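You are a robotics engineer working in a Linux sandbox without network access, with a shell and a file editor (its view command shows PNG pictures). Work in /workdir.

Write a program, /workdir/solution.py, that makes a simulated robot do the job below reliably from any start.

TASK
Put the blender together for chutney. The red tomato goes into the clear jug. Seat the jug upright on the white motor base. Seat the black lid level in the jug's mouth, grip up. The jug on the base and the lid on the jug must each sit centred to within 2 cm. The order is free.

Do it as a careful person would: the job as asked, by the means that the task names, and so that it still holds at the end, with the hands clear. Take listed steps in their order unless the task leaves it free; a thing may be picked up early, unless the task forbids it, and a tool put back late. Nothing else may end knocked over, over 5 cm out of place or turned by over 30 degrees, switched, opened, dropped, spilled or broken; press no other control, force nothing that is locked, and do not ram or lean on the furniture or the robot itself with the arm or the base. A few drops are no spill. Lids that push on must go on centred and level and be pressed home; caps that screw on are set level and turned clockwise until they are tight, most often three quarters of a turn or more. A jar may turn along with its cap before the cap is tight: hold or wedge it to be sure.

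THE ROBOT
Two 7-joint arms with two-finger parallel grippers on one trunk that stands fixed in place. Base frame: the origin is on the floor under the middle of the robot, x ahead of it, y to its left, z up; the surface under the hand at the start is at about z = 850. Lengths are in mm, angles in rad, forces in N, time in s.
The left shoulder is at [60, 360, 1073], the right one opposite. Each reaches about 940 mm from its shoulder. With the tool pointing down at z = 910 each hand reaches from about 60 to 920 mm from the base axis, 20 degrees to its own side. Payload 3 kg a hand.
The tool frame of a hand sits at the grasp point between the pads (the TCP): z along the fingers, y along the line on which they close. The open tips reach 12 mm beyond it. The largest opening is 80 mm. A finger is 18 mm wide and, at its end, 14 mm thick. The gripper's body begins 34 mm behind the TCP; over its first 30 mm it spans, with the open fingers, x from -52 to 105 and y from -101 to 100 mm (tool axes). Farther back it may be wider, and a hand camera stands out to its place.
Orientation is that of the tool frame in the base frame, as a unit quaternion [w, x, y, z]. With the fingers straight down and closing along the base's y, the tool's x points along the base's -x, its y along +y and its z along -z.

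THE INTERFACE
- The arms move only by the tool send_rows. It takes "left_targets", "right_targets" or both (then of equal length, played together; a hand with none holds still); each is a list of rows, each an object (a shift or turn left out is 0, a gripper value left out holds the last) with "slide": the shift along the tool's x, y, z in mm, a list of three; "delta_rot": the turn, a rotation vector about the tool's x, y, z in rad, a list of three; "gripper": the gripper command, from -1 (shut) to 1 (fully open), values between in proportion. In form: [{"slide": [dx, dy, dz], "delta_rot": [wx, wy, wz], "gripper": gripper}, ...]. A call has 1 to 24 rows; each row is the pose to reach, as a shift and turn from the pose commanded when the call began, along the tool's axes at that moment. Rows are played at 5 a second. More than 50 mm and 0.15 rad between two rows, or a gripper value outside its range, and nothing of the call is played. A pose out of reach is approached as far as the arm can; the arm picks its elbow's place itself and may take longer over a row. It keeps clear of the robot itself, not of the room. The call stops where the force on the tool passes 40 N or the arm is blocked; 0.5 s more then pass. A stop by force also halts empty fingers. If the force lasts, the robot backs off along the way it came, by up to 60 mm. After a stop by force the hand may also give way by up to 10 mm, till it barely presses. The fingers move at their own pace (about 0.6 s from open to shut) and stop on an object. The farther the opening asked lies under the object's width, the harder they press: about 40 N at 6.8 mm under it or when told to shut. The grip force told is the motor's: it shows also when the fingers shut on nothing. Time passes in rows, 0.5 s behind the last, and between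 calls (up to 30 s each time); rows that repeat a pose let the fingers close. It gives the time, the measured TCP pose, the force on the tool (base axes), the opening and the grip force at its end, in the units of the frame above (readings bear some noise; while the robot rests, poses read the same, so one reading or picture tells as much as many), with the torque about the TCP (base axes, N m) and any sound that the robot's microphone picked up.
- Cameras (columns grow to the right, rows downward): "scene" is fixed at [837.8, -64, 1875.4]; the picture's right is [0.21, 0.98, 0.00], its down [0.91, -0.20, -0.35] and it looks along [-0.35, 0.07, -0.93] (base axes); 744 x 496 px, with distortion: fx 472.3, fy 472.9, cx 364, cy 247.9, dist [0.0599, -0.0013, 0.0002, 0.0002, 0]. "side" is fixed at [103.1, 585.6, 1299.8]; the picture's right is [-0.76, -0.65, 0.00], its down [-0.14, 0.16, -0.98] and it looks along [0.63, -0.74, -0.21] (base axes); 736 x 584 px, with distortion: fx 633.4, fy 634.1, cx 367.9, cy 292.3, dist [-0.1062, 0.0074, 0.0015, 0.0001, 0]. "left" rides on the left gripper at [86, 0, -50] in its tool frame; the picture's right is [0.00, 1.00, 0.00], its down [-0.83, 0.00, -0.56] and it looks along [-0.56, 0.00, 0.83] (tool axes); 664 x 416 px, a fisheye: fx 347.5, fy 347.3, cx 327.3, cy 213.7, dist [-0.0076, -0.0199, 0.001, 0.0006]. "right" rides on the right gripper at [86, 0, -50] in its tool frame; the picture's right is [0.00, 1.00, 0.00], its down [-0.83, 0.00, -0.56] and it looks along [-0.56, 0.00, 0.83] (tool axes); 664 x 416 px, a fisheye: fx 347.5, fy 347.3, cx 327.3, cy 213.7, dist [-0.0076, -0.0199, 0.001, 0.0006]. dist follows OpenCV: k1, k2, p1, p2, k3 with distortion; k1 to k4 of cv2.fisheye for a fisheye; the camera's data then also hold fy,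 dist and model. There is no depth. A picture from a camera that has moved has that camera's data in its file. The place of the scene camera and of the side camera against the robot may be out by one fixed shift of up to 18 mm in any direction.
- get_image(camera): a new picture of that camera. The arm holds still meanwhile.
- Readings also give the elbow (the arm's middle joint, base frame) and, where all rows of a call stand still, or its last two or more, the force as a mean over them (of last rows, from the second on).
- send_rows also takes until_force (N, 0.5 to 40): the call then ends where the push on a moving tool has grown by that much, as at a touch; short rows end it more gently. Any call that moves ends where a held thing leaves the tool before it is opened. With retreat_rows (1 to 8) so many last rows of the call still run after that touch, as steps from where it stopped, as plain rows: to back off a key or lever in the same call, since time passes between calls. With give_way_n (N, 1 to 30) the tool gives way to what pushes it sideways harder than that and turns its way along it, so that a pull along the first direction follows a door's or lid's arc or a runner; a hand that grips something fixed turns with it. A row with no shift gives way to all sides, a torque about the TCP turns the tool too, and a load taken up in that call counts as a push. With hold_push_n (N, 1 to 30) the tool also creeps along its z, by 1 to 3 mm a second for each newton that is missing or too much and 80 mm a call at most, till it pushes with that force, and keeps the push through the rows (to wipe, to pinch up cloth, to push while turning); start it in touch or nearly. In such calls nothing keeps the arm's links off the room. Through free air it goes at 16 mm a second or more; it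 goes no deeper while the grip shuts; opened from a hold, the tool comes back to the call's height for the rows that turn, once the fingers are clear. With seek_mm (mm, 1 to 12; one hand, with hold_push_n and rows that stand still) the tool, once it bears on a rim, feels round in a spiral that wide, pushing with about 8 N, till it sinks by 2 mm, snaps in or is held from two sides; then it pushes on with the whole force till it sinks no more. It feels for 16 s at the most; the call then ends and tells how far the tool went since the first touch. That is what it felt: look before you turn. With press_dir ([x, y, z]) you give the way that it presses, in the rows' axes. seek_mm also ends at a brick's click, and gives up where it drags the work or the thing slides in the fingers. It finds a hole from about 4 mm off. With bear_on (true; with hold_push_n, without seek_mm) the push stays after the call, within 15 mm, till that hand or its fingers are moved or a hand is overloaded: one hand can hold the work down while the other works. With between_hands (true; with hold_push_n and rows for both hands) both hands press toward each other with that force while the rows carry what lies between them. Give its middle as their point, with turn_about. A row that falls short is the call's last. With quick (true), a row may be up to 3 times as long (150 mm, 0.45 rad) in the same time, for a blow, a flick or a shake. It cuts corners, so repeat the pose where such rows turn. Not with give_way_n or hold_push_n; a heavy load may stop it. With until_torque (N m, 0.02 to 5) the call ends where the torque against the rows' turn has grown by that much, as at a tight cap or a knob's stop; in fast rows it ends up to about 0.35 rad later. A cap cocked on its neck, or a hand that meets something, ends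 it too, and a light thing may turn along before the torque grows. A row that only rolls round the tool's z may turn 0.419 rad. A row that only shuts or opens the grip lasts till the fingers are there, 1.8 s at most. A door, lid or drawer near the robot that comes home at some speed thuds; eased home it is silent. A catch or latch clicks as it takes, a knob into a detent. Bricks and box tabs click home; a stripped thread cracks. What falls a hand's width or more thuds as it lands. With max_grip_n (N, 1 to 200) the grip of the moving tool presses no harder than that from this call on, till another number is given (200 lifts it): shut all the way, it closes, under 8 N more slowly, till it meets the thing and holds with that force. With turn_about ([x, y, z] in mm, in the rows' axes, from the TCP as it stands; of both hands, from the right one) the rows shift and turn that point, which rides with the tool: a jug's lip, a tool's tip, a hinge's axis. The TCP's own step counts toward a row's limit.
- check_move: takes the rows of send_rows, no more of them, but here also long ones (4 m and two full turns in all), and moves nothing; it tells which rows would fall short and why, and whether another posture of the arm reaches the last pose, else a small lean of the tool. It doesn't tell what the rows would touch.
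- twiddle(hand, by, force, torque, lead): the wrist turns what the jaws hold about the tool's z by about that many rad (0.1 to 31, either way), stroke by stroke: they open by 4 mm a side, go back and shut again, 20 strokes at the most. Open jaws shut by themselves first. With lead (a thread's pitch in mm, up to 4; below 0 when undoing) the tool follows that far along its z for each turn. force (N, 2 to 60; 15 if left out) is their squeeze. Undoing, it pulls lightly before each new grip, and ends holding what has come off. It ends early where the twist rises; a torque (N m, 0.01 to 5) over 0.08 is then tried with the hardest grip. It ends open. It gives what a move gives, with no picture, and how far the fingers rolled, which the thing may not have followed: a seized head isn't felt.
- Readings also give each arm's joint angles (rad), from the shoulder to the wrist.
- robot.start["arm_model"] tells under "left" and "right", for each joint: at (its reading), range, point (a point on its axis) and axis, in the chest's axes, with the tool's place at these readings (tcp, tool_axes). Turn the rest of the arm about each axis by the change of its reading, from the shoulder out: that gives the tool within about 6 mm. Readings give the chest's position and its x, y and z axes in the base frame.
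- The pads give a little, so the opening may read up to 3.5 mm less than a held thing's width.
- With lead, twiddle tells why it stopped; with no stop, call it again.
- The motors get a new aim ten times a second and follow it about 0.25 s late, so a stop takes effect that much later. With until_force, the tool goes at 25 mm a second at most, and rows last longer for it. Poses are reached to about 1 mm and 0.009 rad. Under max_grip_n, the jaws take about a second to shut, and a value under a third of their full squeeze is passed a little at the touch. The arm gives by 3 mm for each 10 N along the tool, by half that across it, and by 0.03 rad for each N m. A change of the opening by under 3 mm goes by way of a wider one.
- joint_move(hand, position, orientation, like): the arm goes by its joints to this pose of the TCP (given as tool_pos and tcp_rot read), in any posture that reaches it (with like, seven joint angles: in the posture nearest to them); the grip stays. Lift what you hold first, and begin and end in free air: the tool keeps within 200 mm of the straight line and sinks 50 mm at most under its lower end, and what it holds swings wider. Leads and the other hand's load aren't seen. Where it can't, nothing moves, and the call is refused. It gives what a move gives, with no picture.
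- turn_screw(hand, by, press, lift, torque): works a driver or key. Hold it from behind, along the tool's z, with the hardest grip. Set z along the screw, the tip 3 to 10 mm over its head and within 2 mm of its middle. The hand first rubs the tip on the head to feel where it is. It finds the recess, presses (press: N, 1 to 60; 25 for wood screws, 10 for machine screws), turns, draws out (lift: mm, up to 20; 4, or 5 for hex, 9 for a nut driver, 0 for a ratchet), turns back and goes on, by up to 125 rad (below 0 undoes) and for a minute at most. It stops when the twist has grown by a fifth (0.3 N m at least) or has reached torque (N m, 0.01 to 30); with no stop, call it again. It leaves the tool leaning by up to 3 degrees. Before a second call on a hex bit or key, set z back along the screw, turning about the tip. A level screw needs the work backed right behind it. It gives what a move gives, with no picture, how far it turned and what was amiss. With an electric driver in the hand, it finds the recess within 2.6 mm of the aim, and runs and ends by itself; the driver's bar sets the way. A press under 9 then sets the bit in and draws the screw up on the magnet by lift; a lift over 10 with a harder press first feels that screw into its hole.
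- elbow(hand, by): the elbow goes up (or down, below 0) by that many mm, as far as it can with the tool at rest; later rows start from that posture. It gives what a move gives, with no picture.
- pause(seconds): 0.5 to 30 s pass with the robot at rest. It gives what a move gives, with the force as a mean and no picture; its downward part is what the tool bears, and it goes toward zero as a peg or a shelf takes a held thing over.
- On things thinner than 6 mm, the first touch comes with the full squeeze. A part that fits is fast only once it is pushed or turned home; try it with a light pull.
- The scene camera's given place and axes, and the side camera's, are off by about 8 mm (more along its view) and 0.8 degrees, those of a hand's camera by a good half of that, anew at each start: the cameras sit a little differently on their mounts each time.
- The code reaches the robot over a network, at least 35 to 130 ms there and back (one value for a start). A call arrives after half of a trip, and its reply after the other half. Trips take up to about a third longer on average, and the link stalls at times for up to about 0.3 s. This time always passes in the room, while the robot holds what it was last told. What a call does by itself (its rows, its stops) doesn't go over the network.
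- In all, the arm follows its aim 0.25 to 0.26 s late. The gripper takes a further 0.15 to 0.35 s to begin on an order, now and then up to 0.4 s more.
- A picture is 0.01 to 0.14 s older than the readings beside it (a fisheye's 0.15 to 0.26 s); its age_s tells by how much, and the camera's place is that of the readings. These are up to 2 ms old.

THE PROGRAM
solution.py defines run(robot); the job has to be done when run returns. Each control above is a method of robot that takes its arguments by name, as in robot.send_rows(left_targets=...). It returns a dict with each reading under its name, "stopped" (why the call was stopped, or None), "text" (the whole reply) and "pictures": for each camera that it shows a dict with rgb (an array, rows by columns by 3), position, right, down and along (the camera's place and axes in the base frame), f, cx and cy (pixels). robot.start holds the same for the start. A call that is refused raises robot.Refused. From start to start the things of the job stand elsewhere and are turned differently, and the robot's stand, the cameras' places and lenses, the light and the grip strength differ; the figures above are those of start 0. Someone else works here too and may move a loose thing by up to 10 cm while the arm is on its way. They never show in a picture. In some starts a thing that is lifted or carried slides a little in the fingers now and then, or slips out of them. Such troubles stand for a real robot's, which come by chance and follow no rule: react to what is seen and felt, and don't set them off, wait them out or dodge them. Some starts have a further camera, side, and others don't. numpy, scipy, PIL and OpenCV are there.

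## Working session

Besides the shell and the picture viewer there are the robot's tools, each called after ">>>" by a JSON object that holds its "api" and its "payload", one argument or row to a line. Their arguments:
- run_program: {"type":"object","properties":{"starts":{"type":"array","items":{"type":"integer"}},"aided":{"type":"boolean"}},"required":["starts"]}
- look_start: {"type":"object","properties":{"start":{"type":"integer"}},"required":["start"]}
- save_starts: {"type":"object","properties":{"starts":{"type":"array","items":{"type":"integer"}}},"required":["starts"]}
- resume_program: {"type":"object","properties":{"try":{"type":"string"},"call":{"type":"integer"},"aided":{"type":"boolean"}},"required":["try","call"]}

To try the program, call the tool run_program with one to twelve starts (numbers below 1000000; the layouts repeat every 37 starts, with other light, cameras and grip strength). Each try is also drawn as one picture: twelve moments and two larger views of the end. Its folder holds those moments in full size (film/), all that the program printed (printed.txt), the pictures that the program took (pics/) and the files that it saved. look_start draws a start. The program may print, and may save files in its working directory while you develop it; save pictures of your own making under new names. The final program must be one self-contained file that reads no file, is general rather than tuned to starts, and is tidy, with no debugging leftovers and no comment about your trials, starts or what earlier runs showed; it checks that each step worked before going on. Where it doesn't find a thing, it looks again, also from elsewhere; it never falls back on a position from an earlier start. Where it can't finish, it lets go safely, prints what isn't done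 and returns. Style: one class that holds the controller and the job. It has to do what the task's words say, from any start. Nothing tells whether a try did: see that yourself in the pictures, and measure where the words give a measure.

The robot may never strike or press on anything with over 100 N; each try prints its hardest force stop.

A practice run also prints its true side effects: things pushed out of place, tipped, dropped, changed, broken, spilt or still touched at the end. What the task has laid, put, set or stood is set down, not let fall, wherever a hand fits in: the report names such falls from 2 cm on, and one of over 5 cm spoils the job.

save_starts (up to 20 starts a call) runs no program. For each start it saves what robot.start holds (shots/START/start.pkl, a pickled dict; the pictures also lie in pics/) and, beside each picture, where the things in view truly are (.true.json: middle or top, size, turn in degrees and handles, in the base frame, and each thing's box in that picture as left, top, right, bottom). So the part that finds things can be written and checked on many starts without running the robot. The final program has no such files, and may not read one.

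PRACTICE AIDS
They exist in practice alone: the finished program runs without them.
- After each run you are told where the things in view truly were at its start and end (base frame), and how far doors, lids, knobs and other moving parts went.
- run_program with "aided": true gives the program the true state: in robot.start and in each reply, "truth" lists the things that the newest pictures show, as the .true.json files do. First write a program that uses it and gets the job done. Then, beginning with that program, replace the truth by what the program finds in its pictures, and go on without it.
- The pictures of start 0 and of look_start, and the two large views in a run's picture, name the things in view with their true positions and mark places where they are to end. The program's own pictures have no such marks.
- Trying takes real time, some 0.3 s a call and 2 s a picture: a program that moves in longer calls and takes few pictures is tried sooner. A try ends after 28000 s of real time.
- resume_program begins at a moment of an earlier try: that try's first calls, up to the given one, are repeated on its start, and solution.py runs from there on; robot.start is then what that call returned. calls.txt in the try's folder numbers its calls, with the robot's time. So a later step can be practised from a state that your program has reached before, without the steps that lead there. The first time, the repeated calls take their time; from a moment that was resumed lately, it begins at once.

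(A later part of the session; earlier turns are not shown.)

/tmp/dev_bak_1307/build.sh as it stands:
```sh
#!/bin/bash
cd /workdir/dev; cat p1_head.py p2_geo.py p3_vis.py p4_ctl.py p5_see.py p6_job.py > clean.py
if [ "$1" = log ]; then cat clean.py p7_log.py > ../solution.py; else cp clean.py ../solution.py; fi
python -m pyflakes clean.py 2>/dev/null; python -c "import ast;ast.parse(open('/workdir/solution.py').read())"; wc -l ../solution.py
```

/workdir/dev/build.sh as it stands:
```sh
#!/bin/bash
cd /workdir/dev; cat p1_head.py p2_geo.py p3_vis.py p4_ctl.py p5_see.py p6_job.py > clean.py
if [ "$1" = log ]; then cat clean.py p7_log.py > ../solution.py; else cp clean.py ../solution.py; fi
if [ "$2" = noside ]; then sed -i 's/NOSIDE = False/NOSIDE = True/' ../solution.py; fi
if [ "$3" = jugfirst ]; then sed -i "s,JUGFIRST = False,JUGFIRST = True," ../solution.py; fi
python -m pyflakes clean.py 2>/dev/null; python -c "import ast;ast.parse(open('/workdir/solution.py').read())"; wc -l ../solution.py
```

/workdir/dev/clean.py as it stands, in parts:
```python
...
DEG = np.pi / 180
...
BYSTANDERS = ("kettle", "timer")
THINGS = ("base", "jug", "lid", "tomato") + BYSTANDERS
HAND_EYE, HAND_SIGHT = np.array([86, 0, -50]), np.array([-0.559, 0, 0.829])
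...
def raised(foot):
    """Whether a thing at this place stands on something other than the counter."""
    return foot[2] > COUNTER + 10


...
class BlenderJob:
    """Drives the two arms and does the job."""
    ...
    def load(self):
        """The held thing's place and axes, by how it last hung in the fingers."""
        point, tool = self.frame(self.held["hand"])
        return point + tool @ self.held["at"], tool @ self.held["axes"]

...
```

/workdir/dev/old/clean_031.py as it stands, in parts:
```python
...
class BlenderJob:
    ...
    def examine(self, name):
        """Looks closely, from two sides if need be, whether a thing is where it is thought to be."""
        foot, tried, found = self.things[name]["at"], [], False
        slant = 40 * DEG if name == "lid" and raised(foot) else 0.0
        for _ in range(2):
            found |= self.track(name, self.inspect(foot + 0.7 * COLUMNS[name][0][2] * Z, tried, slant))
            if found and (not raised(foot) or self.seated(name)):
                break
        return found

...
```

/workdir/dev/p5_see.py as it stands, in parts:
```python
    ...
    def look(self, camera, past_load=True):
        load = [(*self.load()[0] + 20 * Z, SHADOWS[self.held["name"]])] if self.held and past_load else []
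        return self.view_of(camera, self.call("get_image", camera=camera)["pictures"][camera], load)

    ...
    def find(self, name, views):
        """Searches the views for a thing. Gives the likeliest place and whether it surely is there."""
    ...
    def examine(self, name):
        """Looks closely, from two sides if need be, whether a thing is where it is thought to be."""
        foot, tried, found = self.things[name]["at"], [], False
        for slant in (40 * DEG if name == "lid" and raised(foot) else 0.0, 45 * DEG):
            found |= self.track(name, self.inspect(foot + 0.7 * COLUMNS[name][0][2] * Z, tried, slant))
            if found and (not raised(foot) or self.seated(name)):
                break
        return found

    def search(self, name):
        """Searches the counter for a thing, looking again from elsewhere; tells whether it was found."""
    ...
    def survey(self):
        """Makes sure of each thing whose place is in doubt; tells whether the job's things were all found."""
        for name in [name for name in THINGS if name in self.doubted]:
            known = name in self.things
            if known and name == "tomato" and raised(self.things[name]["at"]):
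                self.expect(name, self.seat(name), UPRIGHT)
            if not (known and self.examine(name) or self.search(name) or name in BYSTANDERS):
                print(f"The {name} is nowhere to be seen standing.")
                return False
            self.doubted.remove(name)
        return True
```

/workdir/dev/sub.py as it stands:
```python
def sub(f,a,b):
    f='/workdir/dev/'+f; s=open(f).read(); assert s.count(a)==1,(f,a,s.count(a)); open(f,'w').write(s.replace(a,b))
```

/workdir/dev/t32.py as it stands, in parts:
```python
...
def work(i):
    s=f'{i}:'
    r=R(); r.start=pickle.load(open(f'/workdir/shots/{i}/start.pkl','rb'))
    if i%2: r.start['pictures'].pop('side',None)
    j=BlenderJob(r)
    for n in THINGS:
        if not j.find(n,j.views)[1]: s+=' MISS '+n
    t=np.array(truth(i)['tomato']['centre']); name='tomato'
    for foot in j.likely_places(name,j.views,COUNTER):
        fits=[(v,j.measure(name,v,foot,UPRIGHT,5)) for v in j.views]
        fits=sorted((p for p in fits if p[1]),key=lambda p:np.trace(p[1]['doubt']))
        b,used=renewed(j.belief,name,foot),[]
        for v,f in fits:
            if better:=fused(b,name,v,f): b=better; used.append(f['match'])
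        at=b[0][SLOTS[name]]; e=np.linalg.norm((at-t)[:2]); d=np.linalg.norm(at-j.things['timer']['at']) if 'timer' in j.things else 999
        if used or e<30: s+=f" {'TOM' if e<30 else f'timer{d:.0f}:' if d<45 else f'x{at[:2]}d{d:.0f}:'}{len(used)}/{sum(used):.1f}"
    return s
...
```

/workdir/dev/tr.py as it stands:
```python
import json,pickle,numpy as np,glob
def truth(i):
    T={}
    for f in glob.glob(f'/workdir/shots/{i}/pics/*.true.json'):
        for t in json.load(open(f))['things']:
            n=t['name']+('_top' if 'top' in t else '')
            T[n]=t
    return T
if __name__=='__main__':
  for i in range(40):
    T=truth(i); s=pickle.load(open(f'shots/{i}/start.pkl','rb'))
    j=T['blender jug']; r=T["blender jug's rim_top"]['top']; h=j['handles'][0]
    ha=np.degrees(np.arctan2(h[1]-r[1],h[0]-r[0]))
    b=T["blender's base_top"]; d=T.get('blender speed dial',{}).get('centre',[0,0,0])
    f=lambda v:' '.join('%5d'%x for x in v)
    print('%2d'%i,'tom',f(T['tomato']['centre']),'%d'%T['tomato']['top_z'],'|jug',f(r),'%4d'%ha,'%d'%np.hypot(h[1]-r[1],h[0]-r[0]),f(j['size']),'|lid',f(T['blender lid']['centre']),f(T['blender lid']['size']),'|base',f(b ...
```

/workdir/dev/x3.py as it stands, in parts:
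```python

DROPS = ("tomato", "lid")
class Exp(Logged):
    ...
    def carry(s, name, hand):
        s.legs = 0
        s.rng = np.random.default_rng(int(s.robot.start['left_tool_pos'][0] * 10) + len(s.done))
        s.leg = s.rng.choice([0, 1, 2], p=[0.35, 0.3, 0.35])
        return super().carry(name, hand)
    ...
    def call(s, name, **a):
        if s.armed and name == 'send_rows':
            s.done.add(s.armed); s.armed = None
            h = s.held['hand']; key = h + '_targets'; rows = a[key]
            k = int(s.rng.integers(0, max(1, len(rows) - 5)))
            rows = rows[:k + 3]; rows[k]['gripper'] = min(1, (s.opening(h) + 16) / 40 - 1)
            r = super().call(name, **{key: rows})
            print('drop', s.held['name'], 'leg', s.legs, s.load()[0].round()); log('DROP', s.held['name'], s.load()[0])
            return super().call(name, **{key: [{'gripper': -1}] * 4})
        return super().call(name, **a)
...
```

```bash
cd /workdir/runs; grep -A24 "^DROP lid" 034_start10/log.txt | grep -v "send_" | cut -c1-150; grep -n -A16 "^DROP tomato" 034_start13/log.txt | grep -v send_ | cut -c1-150; echo; grep -n "SETBACK\|watch\|PLAN lid\|track lid" 034_start10/log.txt | sed -n '/PLAN lid/,$p' | cut -c1-150 | head -44
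```

```text
DROP lid [ 834.9 -214.  1233.8]
SETBACK the lid slipped out of the fingers
    #204 joint r t387 [ 748.7 -212.5 1353.7] [-0.2 50.1  0.2] F[0.3, 0.5, -0.1] op79.7  
    #205 pic 63 right
  track jug right False m0.44 
    #206 joint r t390 [ 719.5 -134.8 1319.4] [-30.   65.   -0.1] F[0.3, -0.1, 0.4] op79.7  
    #207 pic 64 right
  track jug right False m0.52 
  find jug 2 views (array([622., 350., 850.]), False) 2.9s 
    #208 joint r t396 [ 460.5 -341.5 1320.3] [180.    0.1  -0. ] F[0.1, -0.2, -0.2] op79.7  
    #209 pic 65 scene
    #210 pic 66 right
    #211 pic 67 left
    #212 pic 68 side
  find jug 6 views (array([ 850. , -214. ,  999.9]), True) 9.7s [ 852.5 -212.9 1000.2] tilt[-1.8  1. ] ERR [-0.5 -0.9  0.2] [-1.8  1. ]
    #213 joint r t411 [ 747.5 -213.1 1353.6] [ 0.1 49.8  0.2] F[0.0, 0.2, -0.7] op79.7  
    #214 pic 69 right
  track jug right False m0.46 
    #215 joint r t413 [ 717.2 -135.1 1320. ] [-30.   64.9   0.1] F[-0.3, -0.2, 0.3] op79.7  
    #216 pic 70 right
39:DROP tomato [ 622.3    8.5 1081.5]
41-SETBACK the tomato slipped out of the fingers
46-    #23 joint l t61 [ 602.5  -39.  1224.2] [-120.1   34.8    0.1] F[0.7, 0.3, 0.1] op80.0  
47-    #24 pic 4 left
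48-  track jug left True m0.84 [580.3 -81.9 850. ] tilt[0. 0.] ERR [ 2.3 -0.9 -0. ] [0. 0.]
49-    #25 joint l t63 [ 646.1   49.1 1192.3] [-120.    35.    -0.1] F[-1.6, -0.6, 0.0] op80.0  
50-    #26 pic 5 left
51-  track tomato left True m1.00 [637.2  24.3 850. ] tilt[-0. -0.] ERR [ 1.2 -1.7  0. ] [-0. -0.]
52-PLAN tomato left cost 5.7 [285.  49.   0.] -> [225.   0.   0.] 8.7s
53-    #27 joint l t74 [ 629.5   52.4 1143.7] [-75.   49.3  -0. ] F[0.4, -0.1, -0.2] op80.0  
54-    #28 pic 6 left
55-  track base left True m0.99 [ 876. -165.  850.] tilt[0. 0.] ERR [1. 0. 0.] [0. 0.]

160:PLAN lid right cost 0.7 [345.  35.   0.] -> [365.  35.   0.] 0.3s
163:  track lid right True m1.00 [ 558.5 -293.5  850. ] tilt[-0.  0.] ERR [-0.5  0.5  0. ] truetilt 0
167:  track lid right True m1.00 [ 558.5 -293.5  850. ] tilt[-0.  0.] ERR [-0.5  0.5  0. ] truetilt 0
172:  track lid right True m1.00 [ 558.5 -293.5  850. ] tilt[-0.  0.] ERR [-0.5  0.5  0. ] truetilt 0
175:SETBACK the lid slipped out of the fingers
182:  track lid right True m1.00 [ 557.3 -294.5  850. ] tilt[ 0. -0.] ERR [-0.7  0.5  0. ] truetilt 0
183:PLAN lid right cost 0.9 [285.  35.   0.] -> [365.  35.   0.] 0.3s
186:  track lid right True m1.00 [ 557.1 -295.5  850. ] tilt[-0. -0.] ERR [-0.9 -0.5  0. ] truetilt 0
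190:  track lid right False m0.08 
191:SETBACK the lid is no longer where it was
196:  track lid right False m0.11 
199:  track lid right True m1.00 [ 578.4 -241.7  850. ] tilt[-0. -0.] ERR [-0.6  0.3  0. ] truetilt 0
200:PLAN lid right cost 0.9 [285.  35.   0.] -> [365.  35.   0.] 0.3s
203:  track lid right True m1.00 [ 578.1 -241.3  850. ] tilt[-0. -0.] ERR [-0.9  0.7 -0. ] truetilt 0
207:  track lid right True m0.99 [ 577.9 -241.5  850. ] tilt[-0. -0.] ERR [-1.1  0.5  0. ] truetilt 0
212:  track lid right True m0.99 [ 577.9 -241.6  850. ] tilt[-0. -0.] ERR [-1.1  0.4  0. ] truetilt 0
216:  watch m0.93 (stay 0.92) [ 578.  -242.3  881.3] tilt[-0.2  0.4] ERR [-1.   0.7 -0.7] truetilt 0
218:  watch m0.93 (stay 0.92) [ 578.  -242.2  881.3] tilt[-0.3  0.7] ERR [-1.   0.8 -0.7] truetilt 0
222:  watch m0.95 (stay 0.95) [ 672.4 -230.7 1226.4] tilt[-0.3  0.3] ERR [-1.6  1.3 -0.6] truetilt 2
223:SETBACK the lid slid in the fingers
227:  watch m0.92 (stay 0.91) [ 577.5 -241.4  890.2] tilt[-0.2  0.2] ERR [-1.5  1.6 -0.8] truetilt 2
230:  watch m0.92 (stay 0.92) [ 577.8 -242.3  871.4] tilt[-0.3  0.1] ERR [-1.2  1.7 -0.6] truetilt 2
241:  track lid right True m1.00 [ 577.  -242.6  850. ] tilt[0. 0.] ERR [-2.   0.4 -0. ] truetilt 0
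242:PLAN lid right cost 1.3 [255.  35.   0.] -> [355.  35.   0.] 0.4s
245:  track lid right True m1.00 [ 577.1 -243.1  850. ] tilt[-0. -0.] ERR [-1.9 -0.1 -0. ] truetilt 0
249:  track lid right True m0.86 [ 577.4 -242.4  849.9] tilt[-0. -0.] ERR [-1.6  0.6 -0.1] truetilt 0
254:  track lid right True m0.83 [ 577.5 -242.3  850. ] tilt[-0. -0.] ERR [-1.5  0.7 -0. ] truetilt 0
258:  watch m0.85 (stay 0.85) [ 575.4 -242.   878.8] tilt[-0.4  0.1] ERR [-1.6  1.  -0.2] truetilt 0
260:  watch m0.85 (stay 0.85) [ 575.3 -242.   878.8] tilt[-0.6  0.1] ERR [-1.7  1.  -0.2] truetilt 0
263:  watch m0.86 (stay 0.86) [ 578.1 -242.5  881. ] tilt[-0.2  0. ] ERR [-1.9  0.5 -1. ] truetilt 0
267:  watch m0.93 (stay 0.92) [ 675.1 -233.7 1228.1] tilt[-0.2  0.2] ERR [-0.9  0.3 -0.9] truetilt 0
268:SETBACK the lid slid in the fingers
272:  watch m0.83 (stay 0.83) [ 580.2 -241.3  890.4] tilt[-0.6 -0.1] ERR [-0.8  0.7 -0.6] truetilt 0
275:  watch m0.84 (stay 0.84) [ 577.8 -242.   872.5] tilt[-0.5 -0.2] ERR [-1.2  1.  -0.5] truetilt 1
286:  track lid right True m1.00 [ 575.9 -242.3  850. ] tilt[ 0. -0.] ERR [-2.1  0.7  0. ] truetilt 0
287:PLAN lid right cost 1.4 [ 0. 35.  0.] -> [ 0. 35.  0.] 0.5s
290:  track lid right True m1.00 [ 577.3 -242.3  850. ] tilt[-0. -0.] ERR [-0.7  0.7 -0. ] truetilt 0
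294:  track lid right True m1.00 [ 577.5 -242.3  849.9] tilt[-0.  0.] ERR [-0.5  0.7 -0.1] truetilt 0
299:  track lid right True m1.00 [ 577.8 -242.5  849.9] tilt[-0.  0.] ERR [-1.2  1.5 -0.1] truetilt 0
303:  watch m1.00 (stay 1.00) [ 577.9 -241.7  879.3] tilt[0.3 0.2] ERR [-0.1  1.3 -0.7] truetilt 0
305:  watch m1.00 (stay 1.00) [ 577.9 -241.6  879.3] tilt[0.6 0.3] ERR [-0.1  1.4 -0.7] truetilt 0
309:  watch m1.00 (stay 1.00) [ 675.2 -232.5 1234. ] tilt[0.5 0.2] ERR [-0.8  0.5 -0. ] truetilt 0
313:SETBACK the lid slipped out of the fingers
```

```bash
cd /workdir/dev; export OMP_NUM_THREADS=1; python3 - <<'E'
from sub import sub
sub('p5_see.py','''        for slant in (40 * DEG if name == "lid" and raised(foot) else 0.0, 45 * DEG):
''','''        slant = 40 * DEG if name == "lid" and raised(foot) else 0.0
        for _ in range(2):
''')
sub('p1_head.py','THINGS = ("base", "jug", "lid", "tomato")','THINGS = ("base", "lid", "jug", "tomato")')
sub('p5_see.py','''            if not (known and self.examine(name) or self.search(name) or name in BYSTANDERS):
''','''            under_lid = name == "jug" and raised(self.things["lid"]["at"])
            if not (under_lid or known and self.examine(name) or self.search(name) or name in BYSTANDERS):
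''')
E
./build.sh log
cat > t33.py <<'E'
"""first survey in two orders: misses and errors"""
import sys,pickle,time,os,multiprocessing as mp
from clean import *
from tr import truth
class R: pass
KEY=dict(base=("blender's base_top",'top'),jug=("blender jug's rim_top",'top'),lid=('blender lid','centre'),tomato=('tomato','centre'))
def work(i):
    out=[]
    for order in (('base','jug','lid','tomato'),('base','lid','jug','tomato')):
        r=R(); r.start=pickle.load(open(f'/workdir/shots/{i}/start.pkl','rb'))
        if i%2: r.start['pictures'].pop('side',None)
        j=BlenderJob(r); T=truth(i)
        ok={n:j.find(n,j.views)[1] for n in order}
        out.append([np.linalg.norm((j.things[n]['at']-T[KEY[n][0]][KEY[n][1]])[:2]) if ok[n] else np.nan for n in KEY])
    return out
if __name__=='__main__':
    cv2.setNumThreads(1); ids=sorted(int(a) for a in os.listdir('/workdir/shots'))[:64]
    with mp.Pool(2) as p: E=np.array(p.map(work,ids))
    for k in (0,1): print('miss',np.isnan(E[:,k]).sum(0),'mean',np.nanmean(E[:,k],0).round(1),'max',np.nanmax(E[:,k],0).round(1))
E
time python t33.py
```

```text
1249 ../solution.py
miss [4 0 1 0] mean [4.  3.8 3.9 4.8] max [ 9.7 10.1 10.4 11.5]
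miss [4 0 1 0] mean [4.  3.8 4.  4.8] max [ 9.4 10.1 10.4 11.6]
real	5m46.126s
user	11m18.755s
sys	0m0.924s
```

```bash
cd /workdir/dev; ./build.sh log; sed 's/DROPS = ("tomato", "lid")/DROPS = ("jug",)/' x3.py >> ../solution.py
```

```text
1249 ../solution.py
```

>>> {"api": "run_program", "payload": {
  "starts": [0,2,3,4,6,8,11,27],
  "aided": true
}}

```text
start 0: the program ran to its end; ended at 238 s after 82 calls; force stops 0; side effects: blender jug tipped; blender jug was dropped, not set down; picture: runs/035_start0/film.png
truly, at the start (base frame, mm): tomato middle [741.0, 168.0, 876.0]; blender jug top [584.0, 28.0, 872.0], turned 0.0 degrees; blender jug middle [609.0, 28.0, 953.0], turned 0.0 degrees; blender's base top [831.0, -173.0, 1000.0], turned -48.0 degrees; blender lid middle [589.0, -165.0, 869.0], turned -33.0 degrees; blender jug's rim top [584.0, 28.0, 1055.0], turned 90.0 degrees; blender drive middle [831.0, -173.0, 996.0], turned to -0.0 degrees (shut 0.0, open 180.0); blender speed dial middle [769.0, -104.0, 935.0], turned to 0.0 degrees (shut 0.0, open 120.0)
truly, at the end (base frame, mm): tomato middle [661.0, 159.0, 881.0]; blender jug top [645.0, 93.0, 910.0], turned -16.0 degrees; blender jug middle [689.0, 164.0, 901.0], turned -16.0 degrees; blender's base top [831.0, -173.0, 1000.0], turned -48.0 degrees; blender lid middle [589.0, -165.0, 869.0], turned -33.0 degrees; blender jug's rim top [699.0, 268.0, 920.0], turned 157.0 degrees
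truly, parts that move: blender drive turns from 0 (shut) to 180 (open) degrees: -0 at the start, -0 to -0 on the way, -0 at the end; blender speed dial turns from 0 (shut) to 120 (open) degrees: 0 at the start, 0 to 0 on the way, 0 at the end; kettle lid turns from 0 (shut) to 82 (open) degrees: -0 at the start, -0 to -0 on the way, -0 at the end; kettle switch turns from 0 (shut) to 14 (open) degrees: 0 at the start, 0 to 0 on the way, 0 at the end; timer dial turns from 0 (shut) to 355 (open) degrees: 0 at the start, 0 to 0 on the way, 0 at the end; kitchen scale tare button slides from 0 (shut) to 2 (open) mm: -0 at the start, -0 to -0 on the way, -0 at the end
drop jug leg 2 [ 636.  -15. 1032.]
Setback: the jug slipped out of the fingers.
The jug is nowhere to be seen standing.
Not done: the tomato is not seen in its place with the jug.
Not done: the jug is not seen in its place with the base.
Not done: the lid is not seen in its place with the jug.

start 2: the program ran to its end; ended at 297 s after 169 calls; force stops 0; side effects: none; picture: runs/035_start2/film.png
truly, at the start (base frame, mm): tomato middle [634.0, 171.0, 876.0]; blender jug top [654.0, -16.0, 872.0], turned 0.0 degrees; blender jug middle [679.0, -16.0, 953.0], turned 0.0 degrees; blender's base top [873.0, -278.0, 1000.0], turned 82.0 degrees; blender lid middle [665.0, -254.0, 869.0], turned -20.0 degrees; blender jug's rim top [654.0, -16.0, 1055.0], turned 90.0 degrees; blender drive middle [873.0, -278.0, 996.0], turned to -0.0 degrees (shut 0.0, open 180.0); blender speed dial middle [859.0, -370.0, 935.0], turned to 0.0 degrees (shut 0.0, open 120.0); blender plug middle [1038.0, -370.0, 1160.0], turned -90.0 degrees; blender middle [873.0, -278.0, 925.0], turned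 -8.0 degrees
truly, at the end (base frame, mm): tomato middle [875.0, -280.0, 1048.0]; blender jug top [873.0, -278.0, 1022.0], turned 18.0 degrees; blender jug middle [897.0, -270.0, 1103.0], turned 18.0 degrees; blender's base top [873.0, -278.0, 1000.0], turned 82.0 degrees; blender lid middle [874.0, -278.0, 1212.0], turned 53.0 degrees; blender jug's rim top [873.0, -278.0, 1205.0], turned 108.0 degrees
truly, parts that move: blender drive turns from 0 (shut) to 180 (open) degrees: -0 at the start, -0 to -0 on the way, 0 at the end; blender speed dial turns from 0 (shut) to 120 (open) degrees: 0 at the start, 0 to 0 on the way, 0 at the end; kettle lid turns from 0 (shut) to 82 (open) degrees: -0 at the start, -0 to -0 on the way, -0 at the end; kitchen scale tare button slides from 0 (shut) to 2 (open) mm: -0 at the start, -0 to -0 on the way, -0 at the end; kettle switch turns from 0 (shut) to 14 (open) degrees: 0 at the start, 0 to 0 on the way, 0 at the end; timer dial turns from 0 (shut) to 355 (open) degrees: 0 at the start, 0 to 0 on the way, 0 at the end
drop jug leg 1 [654. -16. 913.]
Setback: the jug slipped out of the fingers.
Setback: the lid is no longer where it was.
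Setback: the lid slipped out of the fingers.
The blender is put together.

start 3: the program ran to its end; ended at 212 s after 115 calls; force stops 0; side effects: none; picture: runs/035_start3/film.png
truly, at the start (base frame, mm): tomato middle [565.0, 178.0, 876.0]; blender jug top [550.0, 14.0, 872.0], turned 0.0 degrees; blender jug middle [575.0, 14.0, 953.0], turned 0.0 degrees; blender's base top [839.0, -195.0, 1000.0], turned -106.0 degrees; blender lid middle [584.0, -194.0, 869.0], turned 40.0 degrees; blender jug's rim top [550.0, 14.0, 1055.0], turned 90.0 degrees; kettle lid middle [901.0, 135.0, 1065.0], turned to -0.0 degrees (shut 0.0, open 82.0); blender drive middle [839.0, -195.0, 996.0], turned to -0.3 degrees (shut 0.0, open 180.0)
truly, at the end (base frame, mm): tomato middle [841.0, -192.0, 1048.0]; blender jug top [839.0, -195.0, 1022.0], turned 16.0 degrees; blender jug middle [863.0, -188.0, 1103.0], turned 16.0 degrees; blender's base top [839.0, -195.0, 1000.0], turned -106.0 degrees; blender lid middle [839.0, -194.0, 1212.0], turned 40.0 degrees; blender jug's rim top [839.0, -195.0, 1205.0], turned 106.0 degrees
truly, parts that move: kettle lid turns from 0 (shut) to 82 (open) degrees: -0 at the start, -0 to -0 on the way, -0 at the end; blender drive turns from 0 (shut) to 180 (open) degrees: -0.3 at the start, -0.3 to -0.3 on the way, -0.3 at the end; kitchen scale tare button slides from 0 (shut) to 2 (open) mm: -0 at the start, -0 to -0 on the way, -0 at the end; kettle switch turns from 0 (shut) to 14 (open) degrees: 0 at the start, 0 to 0 on the way, 0 at the end; timer dial turns from 0 (shut) to 355 (open) degrees: 0 at the start, 0 to 0 on the way, 0 at the end; blender speed dial turns from 0 (shut) to 120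 (open) degrees: 0 at the start, 0 to 0 on the way, 0 at the end
drop jug leg 3 [ 832. -189. 1031.]
The blender is put together.

start 4: the program ran to its end; ended at 267 s after 151 calls; force stops 0; side effects: none; picture: runs/035_start4/film.png
truly, at the start (base frame, mm): tomato middle [670.0, 230.0, 876.0]; blender jug top [617.0, -5.0, 872.0], turned 0.0 degrees; blender jug middle [642.0, -5.0, 953.0], turned 0.0 degrees; blender's base top [881.0, -206.0, 1000.0], turned -30.0 degrees; blender lid middle [571.0, -261.0, 869.0], turned 62.0 degrees; blender jug's rim top [617.0, -5.0, 1055.0], turned 90.0 degrees
truly, at the end (base frame, mm): tomato middle [876.0, -200.0, 1048.0]; blender jug top [880.0, -206.0, 1022.0], turned 22.0 degrees; blender jug middle [903.0, -197.0, 1103.0], turned 22.0 degrees; blender's base top [881.0, -206.0, 1000.0], turned -30.0 degrees; blender lid middle [880.0, -204.0, 1212.0], turned 58.0 degrees; blender jug's rim top [880.0, -206.0, 1205.0], turned 112.0 degrees
truly, parts that move: kettle lid turns from 0 (shut) to 82 (open) degrees: -0 at the start, -0 to -0 on the way, -0 at the end; kitchen scale tare button slides from 0 (shut) to 2 (open) mm: -0 at the start, -0 to -0 on the way, -0 at the end; kettle switch turns from 0 (shut) to 14 (open) degrees: 0 at the start, 0 to 0 on the way, 0 at the end; timer dial turns from 0 (shut) to 355 (open) degrees: 0 at the start, 0 to 0 on the way, 0 at the end; blender speed dial turns from 0 (shut) to 120 (open) degrees: 0 at the start, 0 to 0 on the way, 0 at the end; blender drive turns from 0 (shut) to 180 (open) degrees: -6.2 at the start, -6.2 to -6.2 on the way, -6.2 at the end
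drop jug leg 2 [ 655.  -38. 1032.]
Setback: the jug slipped out of the fingers.
Setback: the lid is no longer where it was.
The blender is put together.

start 6: the program ran to its end; ended at 289 s after 153 calls; force stops 0; side effects: none; picture: runs/035_start6/film.png
truly, at the start (base frame, mm): tomato middle [687.0, 180.0, 876.0]; blender jug top [656.0, -69.0, 872.0], turned 0.0 degrees; blender jug middle [681.0, -69.0, 953.0], turned 0.0 degrees; blender's base top [848.0, -294.0, 1000.0], turned 4.0 degrees; blender lid middle [587.0, -319.0, 869.0], turned -154.0 degrees; blender jug's rim top [656.0, -69.0, 1055.0], turned 90.0 degrees
truly, at the end (base frame, mm): tomato middle [850.0, -296.0, 1048.0]; blender jug top [848.0, -294.0, 1022.0], turned -101.0 degrees; blender jug middle [844.0, -319.0, 1103.0], turned -101.0 degrees; blender's base top [848.0, -294.0, 1000.0], turned 4.0 degrees; blender lid middle [850.0, -293.0, 1212.0], turned -153.0 degrees; blender jug's rim top [848.0, -294.0, 1205.0], turned -11.0 degrees
truly, parts that move: kettle lid turns from 0 (shut) to 82 (open) degrees: -0 at the start, -0 to -0 on the way, -0 at the end; kitchen scale tare button slides from 0 (shut) to 2 (open) mm: -0 at the start, -0 to -0 on the way, -0 at the end; kettle switch turns from 0 (shut) to 14 (open) degrees: 0 at the start, 0 to 0 on the way, 0 at the end; timer dial turns from 0 (shut) to 355 (open) degrees: 0 at the start, 0 to 0 on the way, 0 at the end; blender speed dial turns from 0 (shut) to 120 (open) degrees: 0 at the start, 0 to 0 on the way, 0 at the end; blender drive turns from 0 (shut) to 180 (open) degrees: -0 at the start, -0 to -0 on the way, 0 at the end
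drop jug leg 3 [ 832. -276. 1032.]
Setback: the right hand did not get to [ 854. -229. 1219.].
The blender is put together.

start 8: the program ran to its end; ended at 228 s after 83 calls; force stops 0; side effects: blender jug tipped; blender jug was dropped, not set down; picture: runs/035_start8/film.png
truly, at the start (base frame, mm): tomato middle [638.0, 129.0, 876.0]; blender jug top [556.0, -85.0, 872.0], turned 0.0 degrees; blender jug middle [581.0, -85.0, 953.0], turned 0.0 degrees; blender's base top [813.0, -249.0, 1000.0], turned 72.0 degrees; blender lid middle [595.0, -257.0, 869.0], turned -15.0 degrees; blender jug's rim top [556.0, -85.0, 1055.0], turned 90.0 degrees; kettle lid middle [901.0, 135.0, 1065.0], turned to -0.0 degrees (shut 0.0, open 82.0)
truly, at the end (base frame, mm): tomato middle [711.0, 283.0, 883.0]; blender jug top [659.0, -24.0, 910.0], turned -8.0 degrees; blender jug middle [693.0, 53.0, 901.0], turned -8.0 degrees; blender's base top [813.0, -249.0, 1000.0], turned 72.0 degrees; blender lid middle [595.0, -257.0, 869.0], turned -15.0 degrees; blender jug's rim top [689.0, 156.0, 920.0], turned 165.0 degrees
truly, parts that move: kettle lid turns from 0 (shut) to 82 (open) degrees: -0 at the start, -0 to -0 on the way, -0 at the end; kettle switch turns from 0 (shut) to 14 (open) degrees: 0 at the start, 0 to 0 on the way, 0 at the end; kitchen scale tare button slides from 0 (shut) to 2 (open) mm: -0 at the start, -0 to -0 on the way, -0 at the end; timer dial turns from 0 (shut) to 355 (open) degrees: 0 at the start, 0 to 0 on the way, 0 at the end; blender drive turns from 0 (shut) to 180 (open) degrees: -0 at the start, -0 to -0 on the way, -0 at the end; blender speed dial turns from 0 (shut) to 120 (open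) degrees: 0 at the start, 0 to 0 on the way, 0 at the end
drop jug leg 2 [ 613. -122. 1034.]
Setback: the jug slipped out of the fingers.
The jug is nowhere to be seen standing.
Not done: the tomato is not seen in its place with the jug.
Not done: the jug is not seen in its place with the base.
Not done: the lid is not seen in its place with the jug.

start 11: the program ran to its end; ended at 239 s after 142 calls; force stops 0; side effects: none; picture: runs/035_start11/film.png
truly, at the start (base frame, mm): tomato middle [740.0, 210.0, 876.0]; blender jug top [675.0, 2.0, 872.0], turned 0.0 degrees; blender jug middle [700.0, 2.0, 953.0], turned 0.0 degrees; blender's base top [895.0, -257.0, 1000.0], turned -1.0 degrees; blender lid middle [566.0, -295.0, 869.0], turned -105.0 degrees; blender jug's rim top [675.0, 2.0, 1055.0], turned 90.0 degrees; kettle lid middle [901.0, 85.0, 1065.0], turned to -0.0 degrees (shut 0.0, open 82.0); kitchen scale tare button middle [594.0, 295.0, 869.0], slid to -0.0 (shut 0.0, open 2.0)
truly, at the end (base frame, mm): tomato middle [897.0, -256.0, 1048.0]; blender jug top [895.0, -257.0, 1022.0], turned 33.0 degrees; blender jug middle [916.0, -243.0, 1103.0], turned 33.0 degrees; blender's base top [895.0, -257.0, 1000.0], turned -1.0 degrees; blender lid middle [895.0, -260.0, 1212.0], turned -74.0 degrees; blender jug's rim top [895.0, -257.0, 1205.0], turned 123.0 degrees
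truly, parts that move: kettle lid turns from 0 (shut) to 82 (open) degrees: -0 at the start, -0 to -0 on the way, -0 at the end; kitchen scale tare button slides from 0 (shut) to 2 (open) mm: -0 at the start, -0 to -0 on the way, -0 at the end; timer dial turns from 0 (shut) to 355 (open) degrees: 0 at the start, 0 to 0 on the way, 0 at the end; kettle switch turns from 0 (shut) to 14 (open) degrees: 0 at the start, 0 to 0 on the way, 0 at the end; blender speed dial turns from 0 (shut) to 120 (open) degrees: 0 at the start, 0 to 0 on the way, 0 at the end; blender drive turns from 0 (shut) to 180 (open) degrees: -0 at the start, -0 to -0 on the way, -0 at the end
drop jug leg 1 [672.   4. 913.]
Setback: the jug slipped out of the fingers.
The blender is put together.

start 27: the program ran to its end; ended at 248 s after 133 calls; force stops 0; side effects: none; picture: runs/035_start27/film.png
truly, at the start (base frame, mm): tomato middle [640.0, -359.0, 876.0]; blender jug top [454.0, -431.0, 872.0], turned -45.0 degrees; blender jug middle [472.0, -449.0, 953.0], turned -45.0 degrees; blender's base top [417.0, -677.0, 1000.0], turned -51.0 degrees; blender lid middle [283.0, -551.0, 869.0], turned -45.0 degrees; blender jug's rim top [454.0, -431.0, 1055.0], turned 45.0 degrees; blender drive middle [417.0, -677.0, 996.0], turned to -0.0 degrees (shut 0.0, open 180.0); blender speed dial middle [358.0, -605.0, 935.0], turned to 0.0 degrees (shut 0.0, open 120.0)
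truly, at the end (base frame, mm): tomato middle [419.0, -680.0, 1048.0]; blender jug top [417.0, -677.0, 1022.0], turned -45.0 degrees; blender jug middle [435.0, -695.0, 1103.0], turned -45.0 degrees; blender's base top [417.0, -677.0, 1000.0], turned -51.0 degrees; blender lid middle [416.0, -677.0, 1212.0], turned -45.0 degrees; blender jug's rim top [417.0, -677.0, 1205.0], turned 45.0 degrees; kettle lid middle [767.0, -506.0, 1065.0], turned to -0.0 degrees (shut 0.0, open 82.0)
truly, parts that move: blender drive turns from 0 (shut) to 180 (open) degrees: -0 at the start, -0 to -0 on the way, -0 at the end; blender speed dial turns from 0 (shut) to 120 (open) degrees: 0 at the start, 0 to 0 on the way, 0 at the end; kettle lid turns from 0 (shut) to 82 (open) degrees: -0 at the start, -0 to -0 on the way, -0 at the end; kettle switch turns from 0 (shut) to 14 (open) degrees: 0 at the start, 0 to 0 on the way, 0 at the end; kitchen scale tare button slides from 0 (shut) to 2 (open) mm: -0 at the start, -0 to -0 on the way, -0 at the end; timer dial turns from 0 (shut) to 355 (open) degrees: 0 at the start, 0 to 0 on the way, 0 at the end
drop jug leg 1 [ 454. -434. 1023.]
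Setback: the jug slipped out of the fingers.
The blender is put together.
```

```bash
cd /workdir/dev; ./build.sh log; sed -e 's/DROPS = ("tomato", "lid")/DROPS = ("lid",)/' -e 's/p=\[0.35, 0.3, 0.35\]/p=[0, 0, 1]/' -e 's/k = int(s.rng.integers(0, max(1, len(rows) - 5)))/k = len(rows) - int(s.rng.integers(5, 8))/' x3.py >> ../solution.py; tail -12 ../solution.py | head -5
```

```text
1249 ../solution.py
        return super().advance(pose)
    def call(s, name, **a):
        if s.armed and name == 'send_rows':
            s.done.add(s.armed); s.armed = None
            h = s.held['hand']; key = h + '_targets'; rows = a[key]
```

>>> {"api": "run_program", "payload": {
  "starts": [10,7,15,36,22],
  "aided": true
}}

```text
start 10: the program ran to its end; ended at 234 s after 134 calls; force stops 0; side effects: none; picture: runs/036_start10/film.png
truly, at the start (base frame, mm): tomato middle [700.0, 215.0, 876.0]; blender jug top [575.0, -77.0, 872.0], turned 0.0 degrees; blender jug middle [600.0, -77.0, 953.0], turned 0.0 degrees; blender's base top [853.0, -212.0, 1000.0], turned 102.0 degrees; blender lid middle [559.0, -294.0, 869.0], turned 0.0 degrees; blender jug's rim top [575.0, -77.0, 1055.0], turned 90.0 degrees
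truly, at the end (base frame, mm): tomato middle [856.0, -209.0, 1048.0]; blender jug top [853.0, -212.0, 1022.0], turned 30.0 degrees; blender jug middle [874.0, -199.0, 1103.0], turned 30.0 degrees; blender's base top [853.0, -212.0, 1000.0], turned 102.0 degrees; blender lid middle [852.0, -211.0, 1212.0], turned 8.0 degrees; blender jug's rim top [853.0, -212.0, 1205.0], turned 120.0 degrees
truly, parts that move: kettle lid turns from 0 (shut) to 82 (open) degrees: -0 at the start, -0 to -0 on the way, -0 at the end; kettle switch turns from 0 (shut) to 14 (open) degrees: 0 at the start, 0 to 0 on the way, 0 at the end; kitchen scale tare button slides from 0 (shut) to 2 (open) mm: -0 at the start, -0 to -0 on the way, -0 at the end; timer dial turns from 0 (shut) to 355 (open) degrees: 0 at the start, 0 to 0 on the way, 0 at the end; blender drive turns from 0 (shut) to 180 (open) degrees: 0 at the start, 0 to 0 on the way, 0 at the end; blender speed dial turns from 0 (shut) to 120 (open) degrees: 0 at the start, 0 to 0 on the way, 0 at the end
drop lid leg 3 [ 847. -212. 1232.]
Setback: the lid slipped out of the fingers.
The blender is put together.

start 7: the program ran to its end; ended at 389 s after 202 calls; force stops 0; side effects: none; picture: runs/036_start7/film.png
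truly, at the start (base frame, mm): tomato middle [550.0, 128.0, 876.0]; blender jug top [586.0, -25.0, 872.0], turned 0.0 degrees; blender jug middle [611.0, -25.0, 953.0], turned 0.0 degrees; blender's base top [817.0, -246.0, 1000.0], turned -30.0 degrees; blender lid middle [573.0, -270.0, 869.0], turned -155.0 degrees; blender jug's rim top [586.0, -25.0, 1055.0], turned 90.0 degrees; kettle lid middle [901.0, 135.0, 1065.0], turned to -0.0 degrees (shut 0.0, open 82.0); kettle switch middle [803.0, 83.0, 888.0], turned to 0.0 degrees (shut 0.0, open 14.0)
truly, at the end (base frame, mm): tomato middle [819.0, -248.0, 1048.0]; blender jug top [817.0, -246.0, 1022.0], turned 22.0 degrees; blender jug middle [840.0, -236.0, 1103.0], turned 22.0 degrees; blender's base top [817.0, -246.0, 1000.0], turned -30.0 degrees; blender lid middle [807.0, -247.0, 1220.0], turned -158.0 degrees; blender jug's rim top [817.0, -246.0, 1205.0], turned 112.0 degrees
truly, parts that move: kettle lid turns from 0 (shut) to 82 (open) degrees: -0 at the start, -0 to -0 on the way, -0 at the end; kettle switch turns from 0 (shut) to 14 (open) degrees: 0 at the start, 0 to 0 on the way, 0 at the end; kitchen scale tare button slides from 0 (shut) to 2 (open) mm: -0 at the start, -0 to -0 on the way, -0 at the end; blender speed dial turns from 0 (shut) to 120 (open) degrees: 0 at the start, 0 to 0 on the way, 0 at the end; timer dial turns from 0 (shut) to 355 (open) degrees: 0 at the start, 0 to 0 on the way, 0 at the end; blender drive turns from 0 (shut) to 180 (open) degrees: -0 at the start, -0 to -0 on the way, 0 at the end
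drop lid leg 3 [ 815. -248. 1232.]
Setback: the lid slipped out of the fingers.
Setback: the right hand did not get to [ 717.  -78. 1340.].
Setback: the fingers landed on the lid.
Setback: the fingers landed on the lid.
Setback: the fingers landed on the lid.
Setback: the fingers landed on the lid.
Setback: the fingers landed on the lid.
Setback: the fingers landed on the lid.
Setback: the left hand did not get to [ 633. -151. 1347.].
Setback: the fingers landed on the lid.
Not done: the lid is not seen in its place with the jug.

start 15: the program ran to its end; ended at 319 s after 183 calls; force stops 0; side effects: none; picture: runs/036_start15/film.png
truly, at the start (base frame, mm): tomato middle [782.0, 219.0, 876.0]; blender jug top [723.0, 11.0, 872.0], turned 0.0 degrees; blender jug middle [748.0, 11.0, 953.0], turned 0.0 degrees; blender's base top [938.0, -194.0, 1000.0], turned -98.0 degrees; blender lid middle [655.0, -269.0, 869.0], turned -102.0 degrees; blender jug's rim top [723.0, 11.0, 1055.0], turned 90.0 degrees
truly, at the end (base frame, mm): tomato middle [941.0, -189.0, 1048.0]; blender jug top [938.0, -194.0, 1022.0], turned 30.0 degrees; blender jug middle [960.0, -182.0, 1103.0], turned 30.0 degrees; blender's base top [938.0, -194.0, 1000.0], turned -98.0 degrees; blender lid middle [918.0, -200.0, 1222.0], turned -15.0 degrees; blender jug's rim top [938.0, -194.0, 1205.0], turned 120.0 degrees
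truly, parts that move: kettle lid turns from 0 (shut) to 82 (open) degrees: -0 at the start, -0 to -0 on the way, -0 at the end; kettle switch turns from 0 (shut) to 14 (open) degrees: 0 at the start, 0 to 0 on the way, 0 at the end; timer dial turns from 0 (shut) to 355 (open) degrees: 0 at the start, 0 to 0 on the way, 0 at the end; kitchen scale tare button slides from 0 (shut) to 2 (open) mm: -0 at the start, -0 to -0 on the way, -0 at the end; blender speed dial turns from 0 (shut) to 120 (open) degrees: 0 at the start, 0 to 0 on the way, 0 at the end; blender drive turns from 0 (shut) to 180 (open) degrees: -0 at the start, -0 to -0 on the way, -0 at the end
Setback: the lid slipped out of the fingers.
Setback: the lid slid in the fingers.
drop lid leg 3 [ 932. -195. 1234.]
Setback: the lid slipped out of the fingers.
Setback: no hand can bring the lid to its place.
Setback: no hand can bring the lid to its place.
Setback: no hand can bring the lid to its place.
Setback: no hand can bring the lid to its place.
Setback: no hand can bring the lid to its place.
Setback: no hand can bring the lid to its place.
Setback: no hand can bring the lid to its place.
Not done: the lid is not seen in its place with the jug.

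start 36: the program ran to its end; ended at 293 s after 157 calls; force stops 0; side effects: none; picture: runs/036_start36/film.png
truly, at the start (base frame, mm): tomato middle [679.0, -292.0, 876.0]; blender jug top [540.0, -408.0, 872.0], turned -45.0 degrees; blender jug middle [557.0, -425.0, 953.0], turned -45.0 degrees; blender's base top [420.0, -721.0, 1000.0], turned 67.0 degrees; blender lid middle [288.0, -527.0, 869.0], turned -15.0 degrees; blender jug's rim top [540.0, -408.0, 1055.0], turned 45.0 degrees; blender drive middle [420.0, -721.0, 996.0], turned to -0.1 degrees (shut 0.0, open 180.0); kettle lid middle [767.0, -506.0, 1065.0], turned to -0.0 degrees (shut 0.0, open 82.0)
truly, at the end (base frame, mm): tomato middle [420.0, -727.0, 1048.0]; blender jug top [420.0, -721.0, 1022.0], turned -25.0 degrees; blender jug middle [442.0, -731.0, 1103.0], turned -25.0 degrees; blender's base top [420.0, -721.0, 1000.0], turned 67.0 degrees; blender lid middle [417.0, -718.0, 1212.0], turned 1.0 degrees; blender jug's rim top [420.0, -721.0, 1205.0], turned 65.0 degrees; kettle lid middle [767.0, -506.0, 1065.0], turned to -0.0 degrees (shut 0.0, open 82.0)
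truly, parts that move: blender drive turns from 0 (shut) to 180 (open) degrees: -0.1 at the start, -0.1 to -0.1 on the way, -0.1 at the end; kettle lid turns from 0 (shut) to 82 (open) degrees: -0 at the start, -0 to -0 on the way, -0 at the end; blender speed dial turns from 0 (shut) to 120 (open) degrees: 0 at the start, 0 to 0 on the way, 0 at the end; kitchen scale tare button slides from 0 (shut) to 2 (open) mm: -0 at the start, -0 to -0 on the way, -0 at the end; kettle switch turns from 0 (shut) to 14 (open) degrees: 0 at the start, 0 to 0 on the way, 0 at the end; timer dial turns from 0 (shut) to 355 (open) degrees: 0 at the start, 0 to 0 on the way, 0 at the end
drop lid leg 3 [ 419. -721. 1233.]
Setback: the lid slipped out of the fingers.
Setback: the fingers landed on the lid.
The blender is put together.

start 22: the program ran to its end; ended at 290 s after 178 calls; force stops 0; side effects: none; picture: runs/036_start22/film.png
truly, at the start (base frame, mm): tomato middle [672.0, 115.0, 876.0]; blender jug top [564.0, -88.0, 872.0], turned 0.0 degrees; blender jug middle [589.0, -88.0, 953.0], turned 0.0 degrees; blender's base top [848.0, -235.0, 1000.0], turned -5.0 degrees; blender lid middle [597.0, -277.0, 869.0], turned -110.0 degrees; blender jug's rim top [564.0, -88.0, 1055.0], turned 90.0 degrees; blender speed dial middle [756.0, -228.0, 935.0], turned to 0.0 degrees (shut 0.0, open 120.0); blender drive middle [848.0, -235.0, 996.0], turned to -0.0 degrees (shut 0.0, open 180.0)
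truly, at the end (base frame, mm): tomato middle [847.0, -231.0, 1048.0]; blender jug top [847.0, -235.0, 1022.0], turned 21.0 degrees; blender jug middle [871.0, -226.0, 1103.0], turned 21.0 degrees; blender's base top [848.0, -235.0, 1000.0], turned -5.0 degrees; blender lid middle [848.0, -236.0, 1212.0], turned -42.0 degrees; blender jug's rim top [847.0, -235.0, 1205.0], turned 111.0 degrees
truly, parts that move: blender speed dial turns from 0 (shut) to 120 (open) degrees: 0 at the start, 0 to 0 on the way, 0 at the end; blender drive turns from 0 (shut) to 180 (open) degrees: -0 at the start, -0 to -0 on the way, 0 at the end; kettle lid turns from 0 (shut) to 82 (open) degrees: -0 at the start, -0 to -0 on the way, -0 at the end; kettle switch turns from 0 (shut) to 14 (open) degrees: 0 at the start, 0 to 0 on the way, 0 at the end; kitchen scale tare button slides from 0 (shut) to 2 (open) mm: -0 at the start, -0 to -0 on the way, -0 at the end; timer dial turns from 0 (shut) to 355 (open) degrees: 0 at the start, 0 to 0 on the way, 0 at the end
Setback: the lid slipped out of the fingers.
Setback: the right hand did not get to [ 802. -235. 1374.].
drop lid leg 3 [ 847. -237. 1228.]
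Setback: the lid slipped out of the fingers.
The blender is put together.
```

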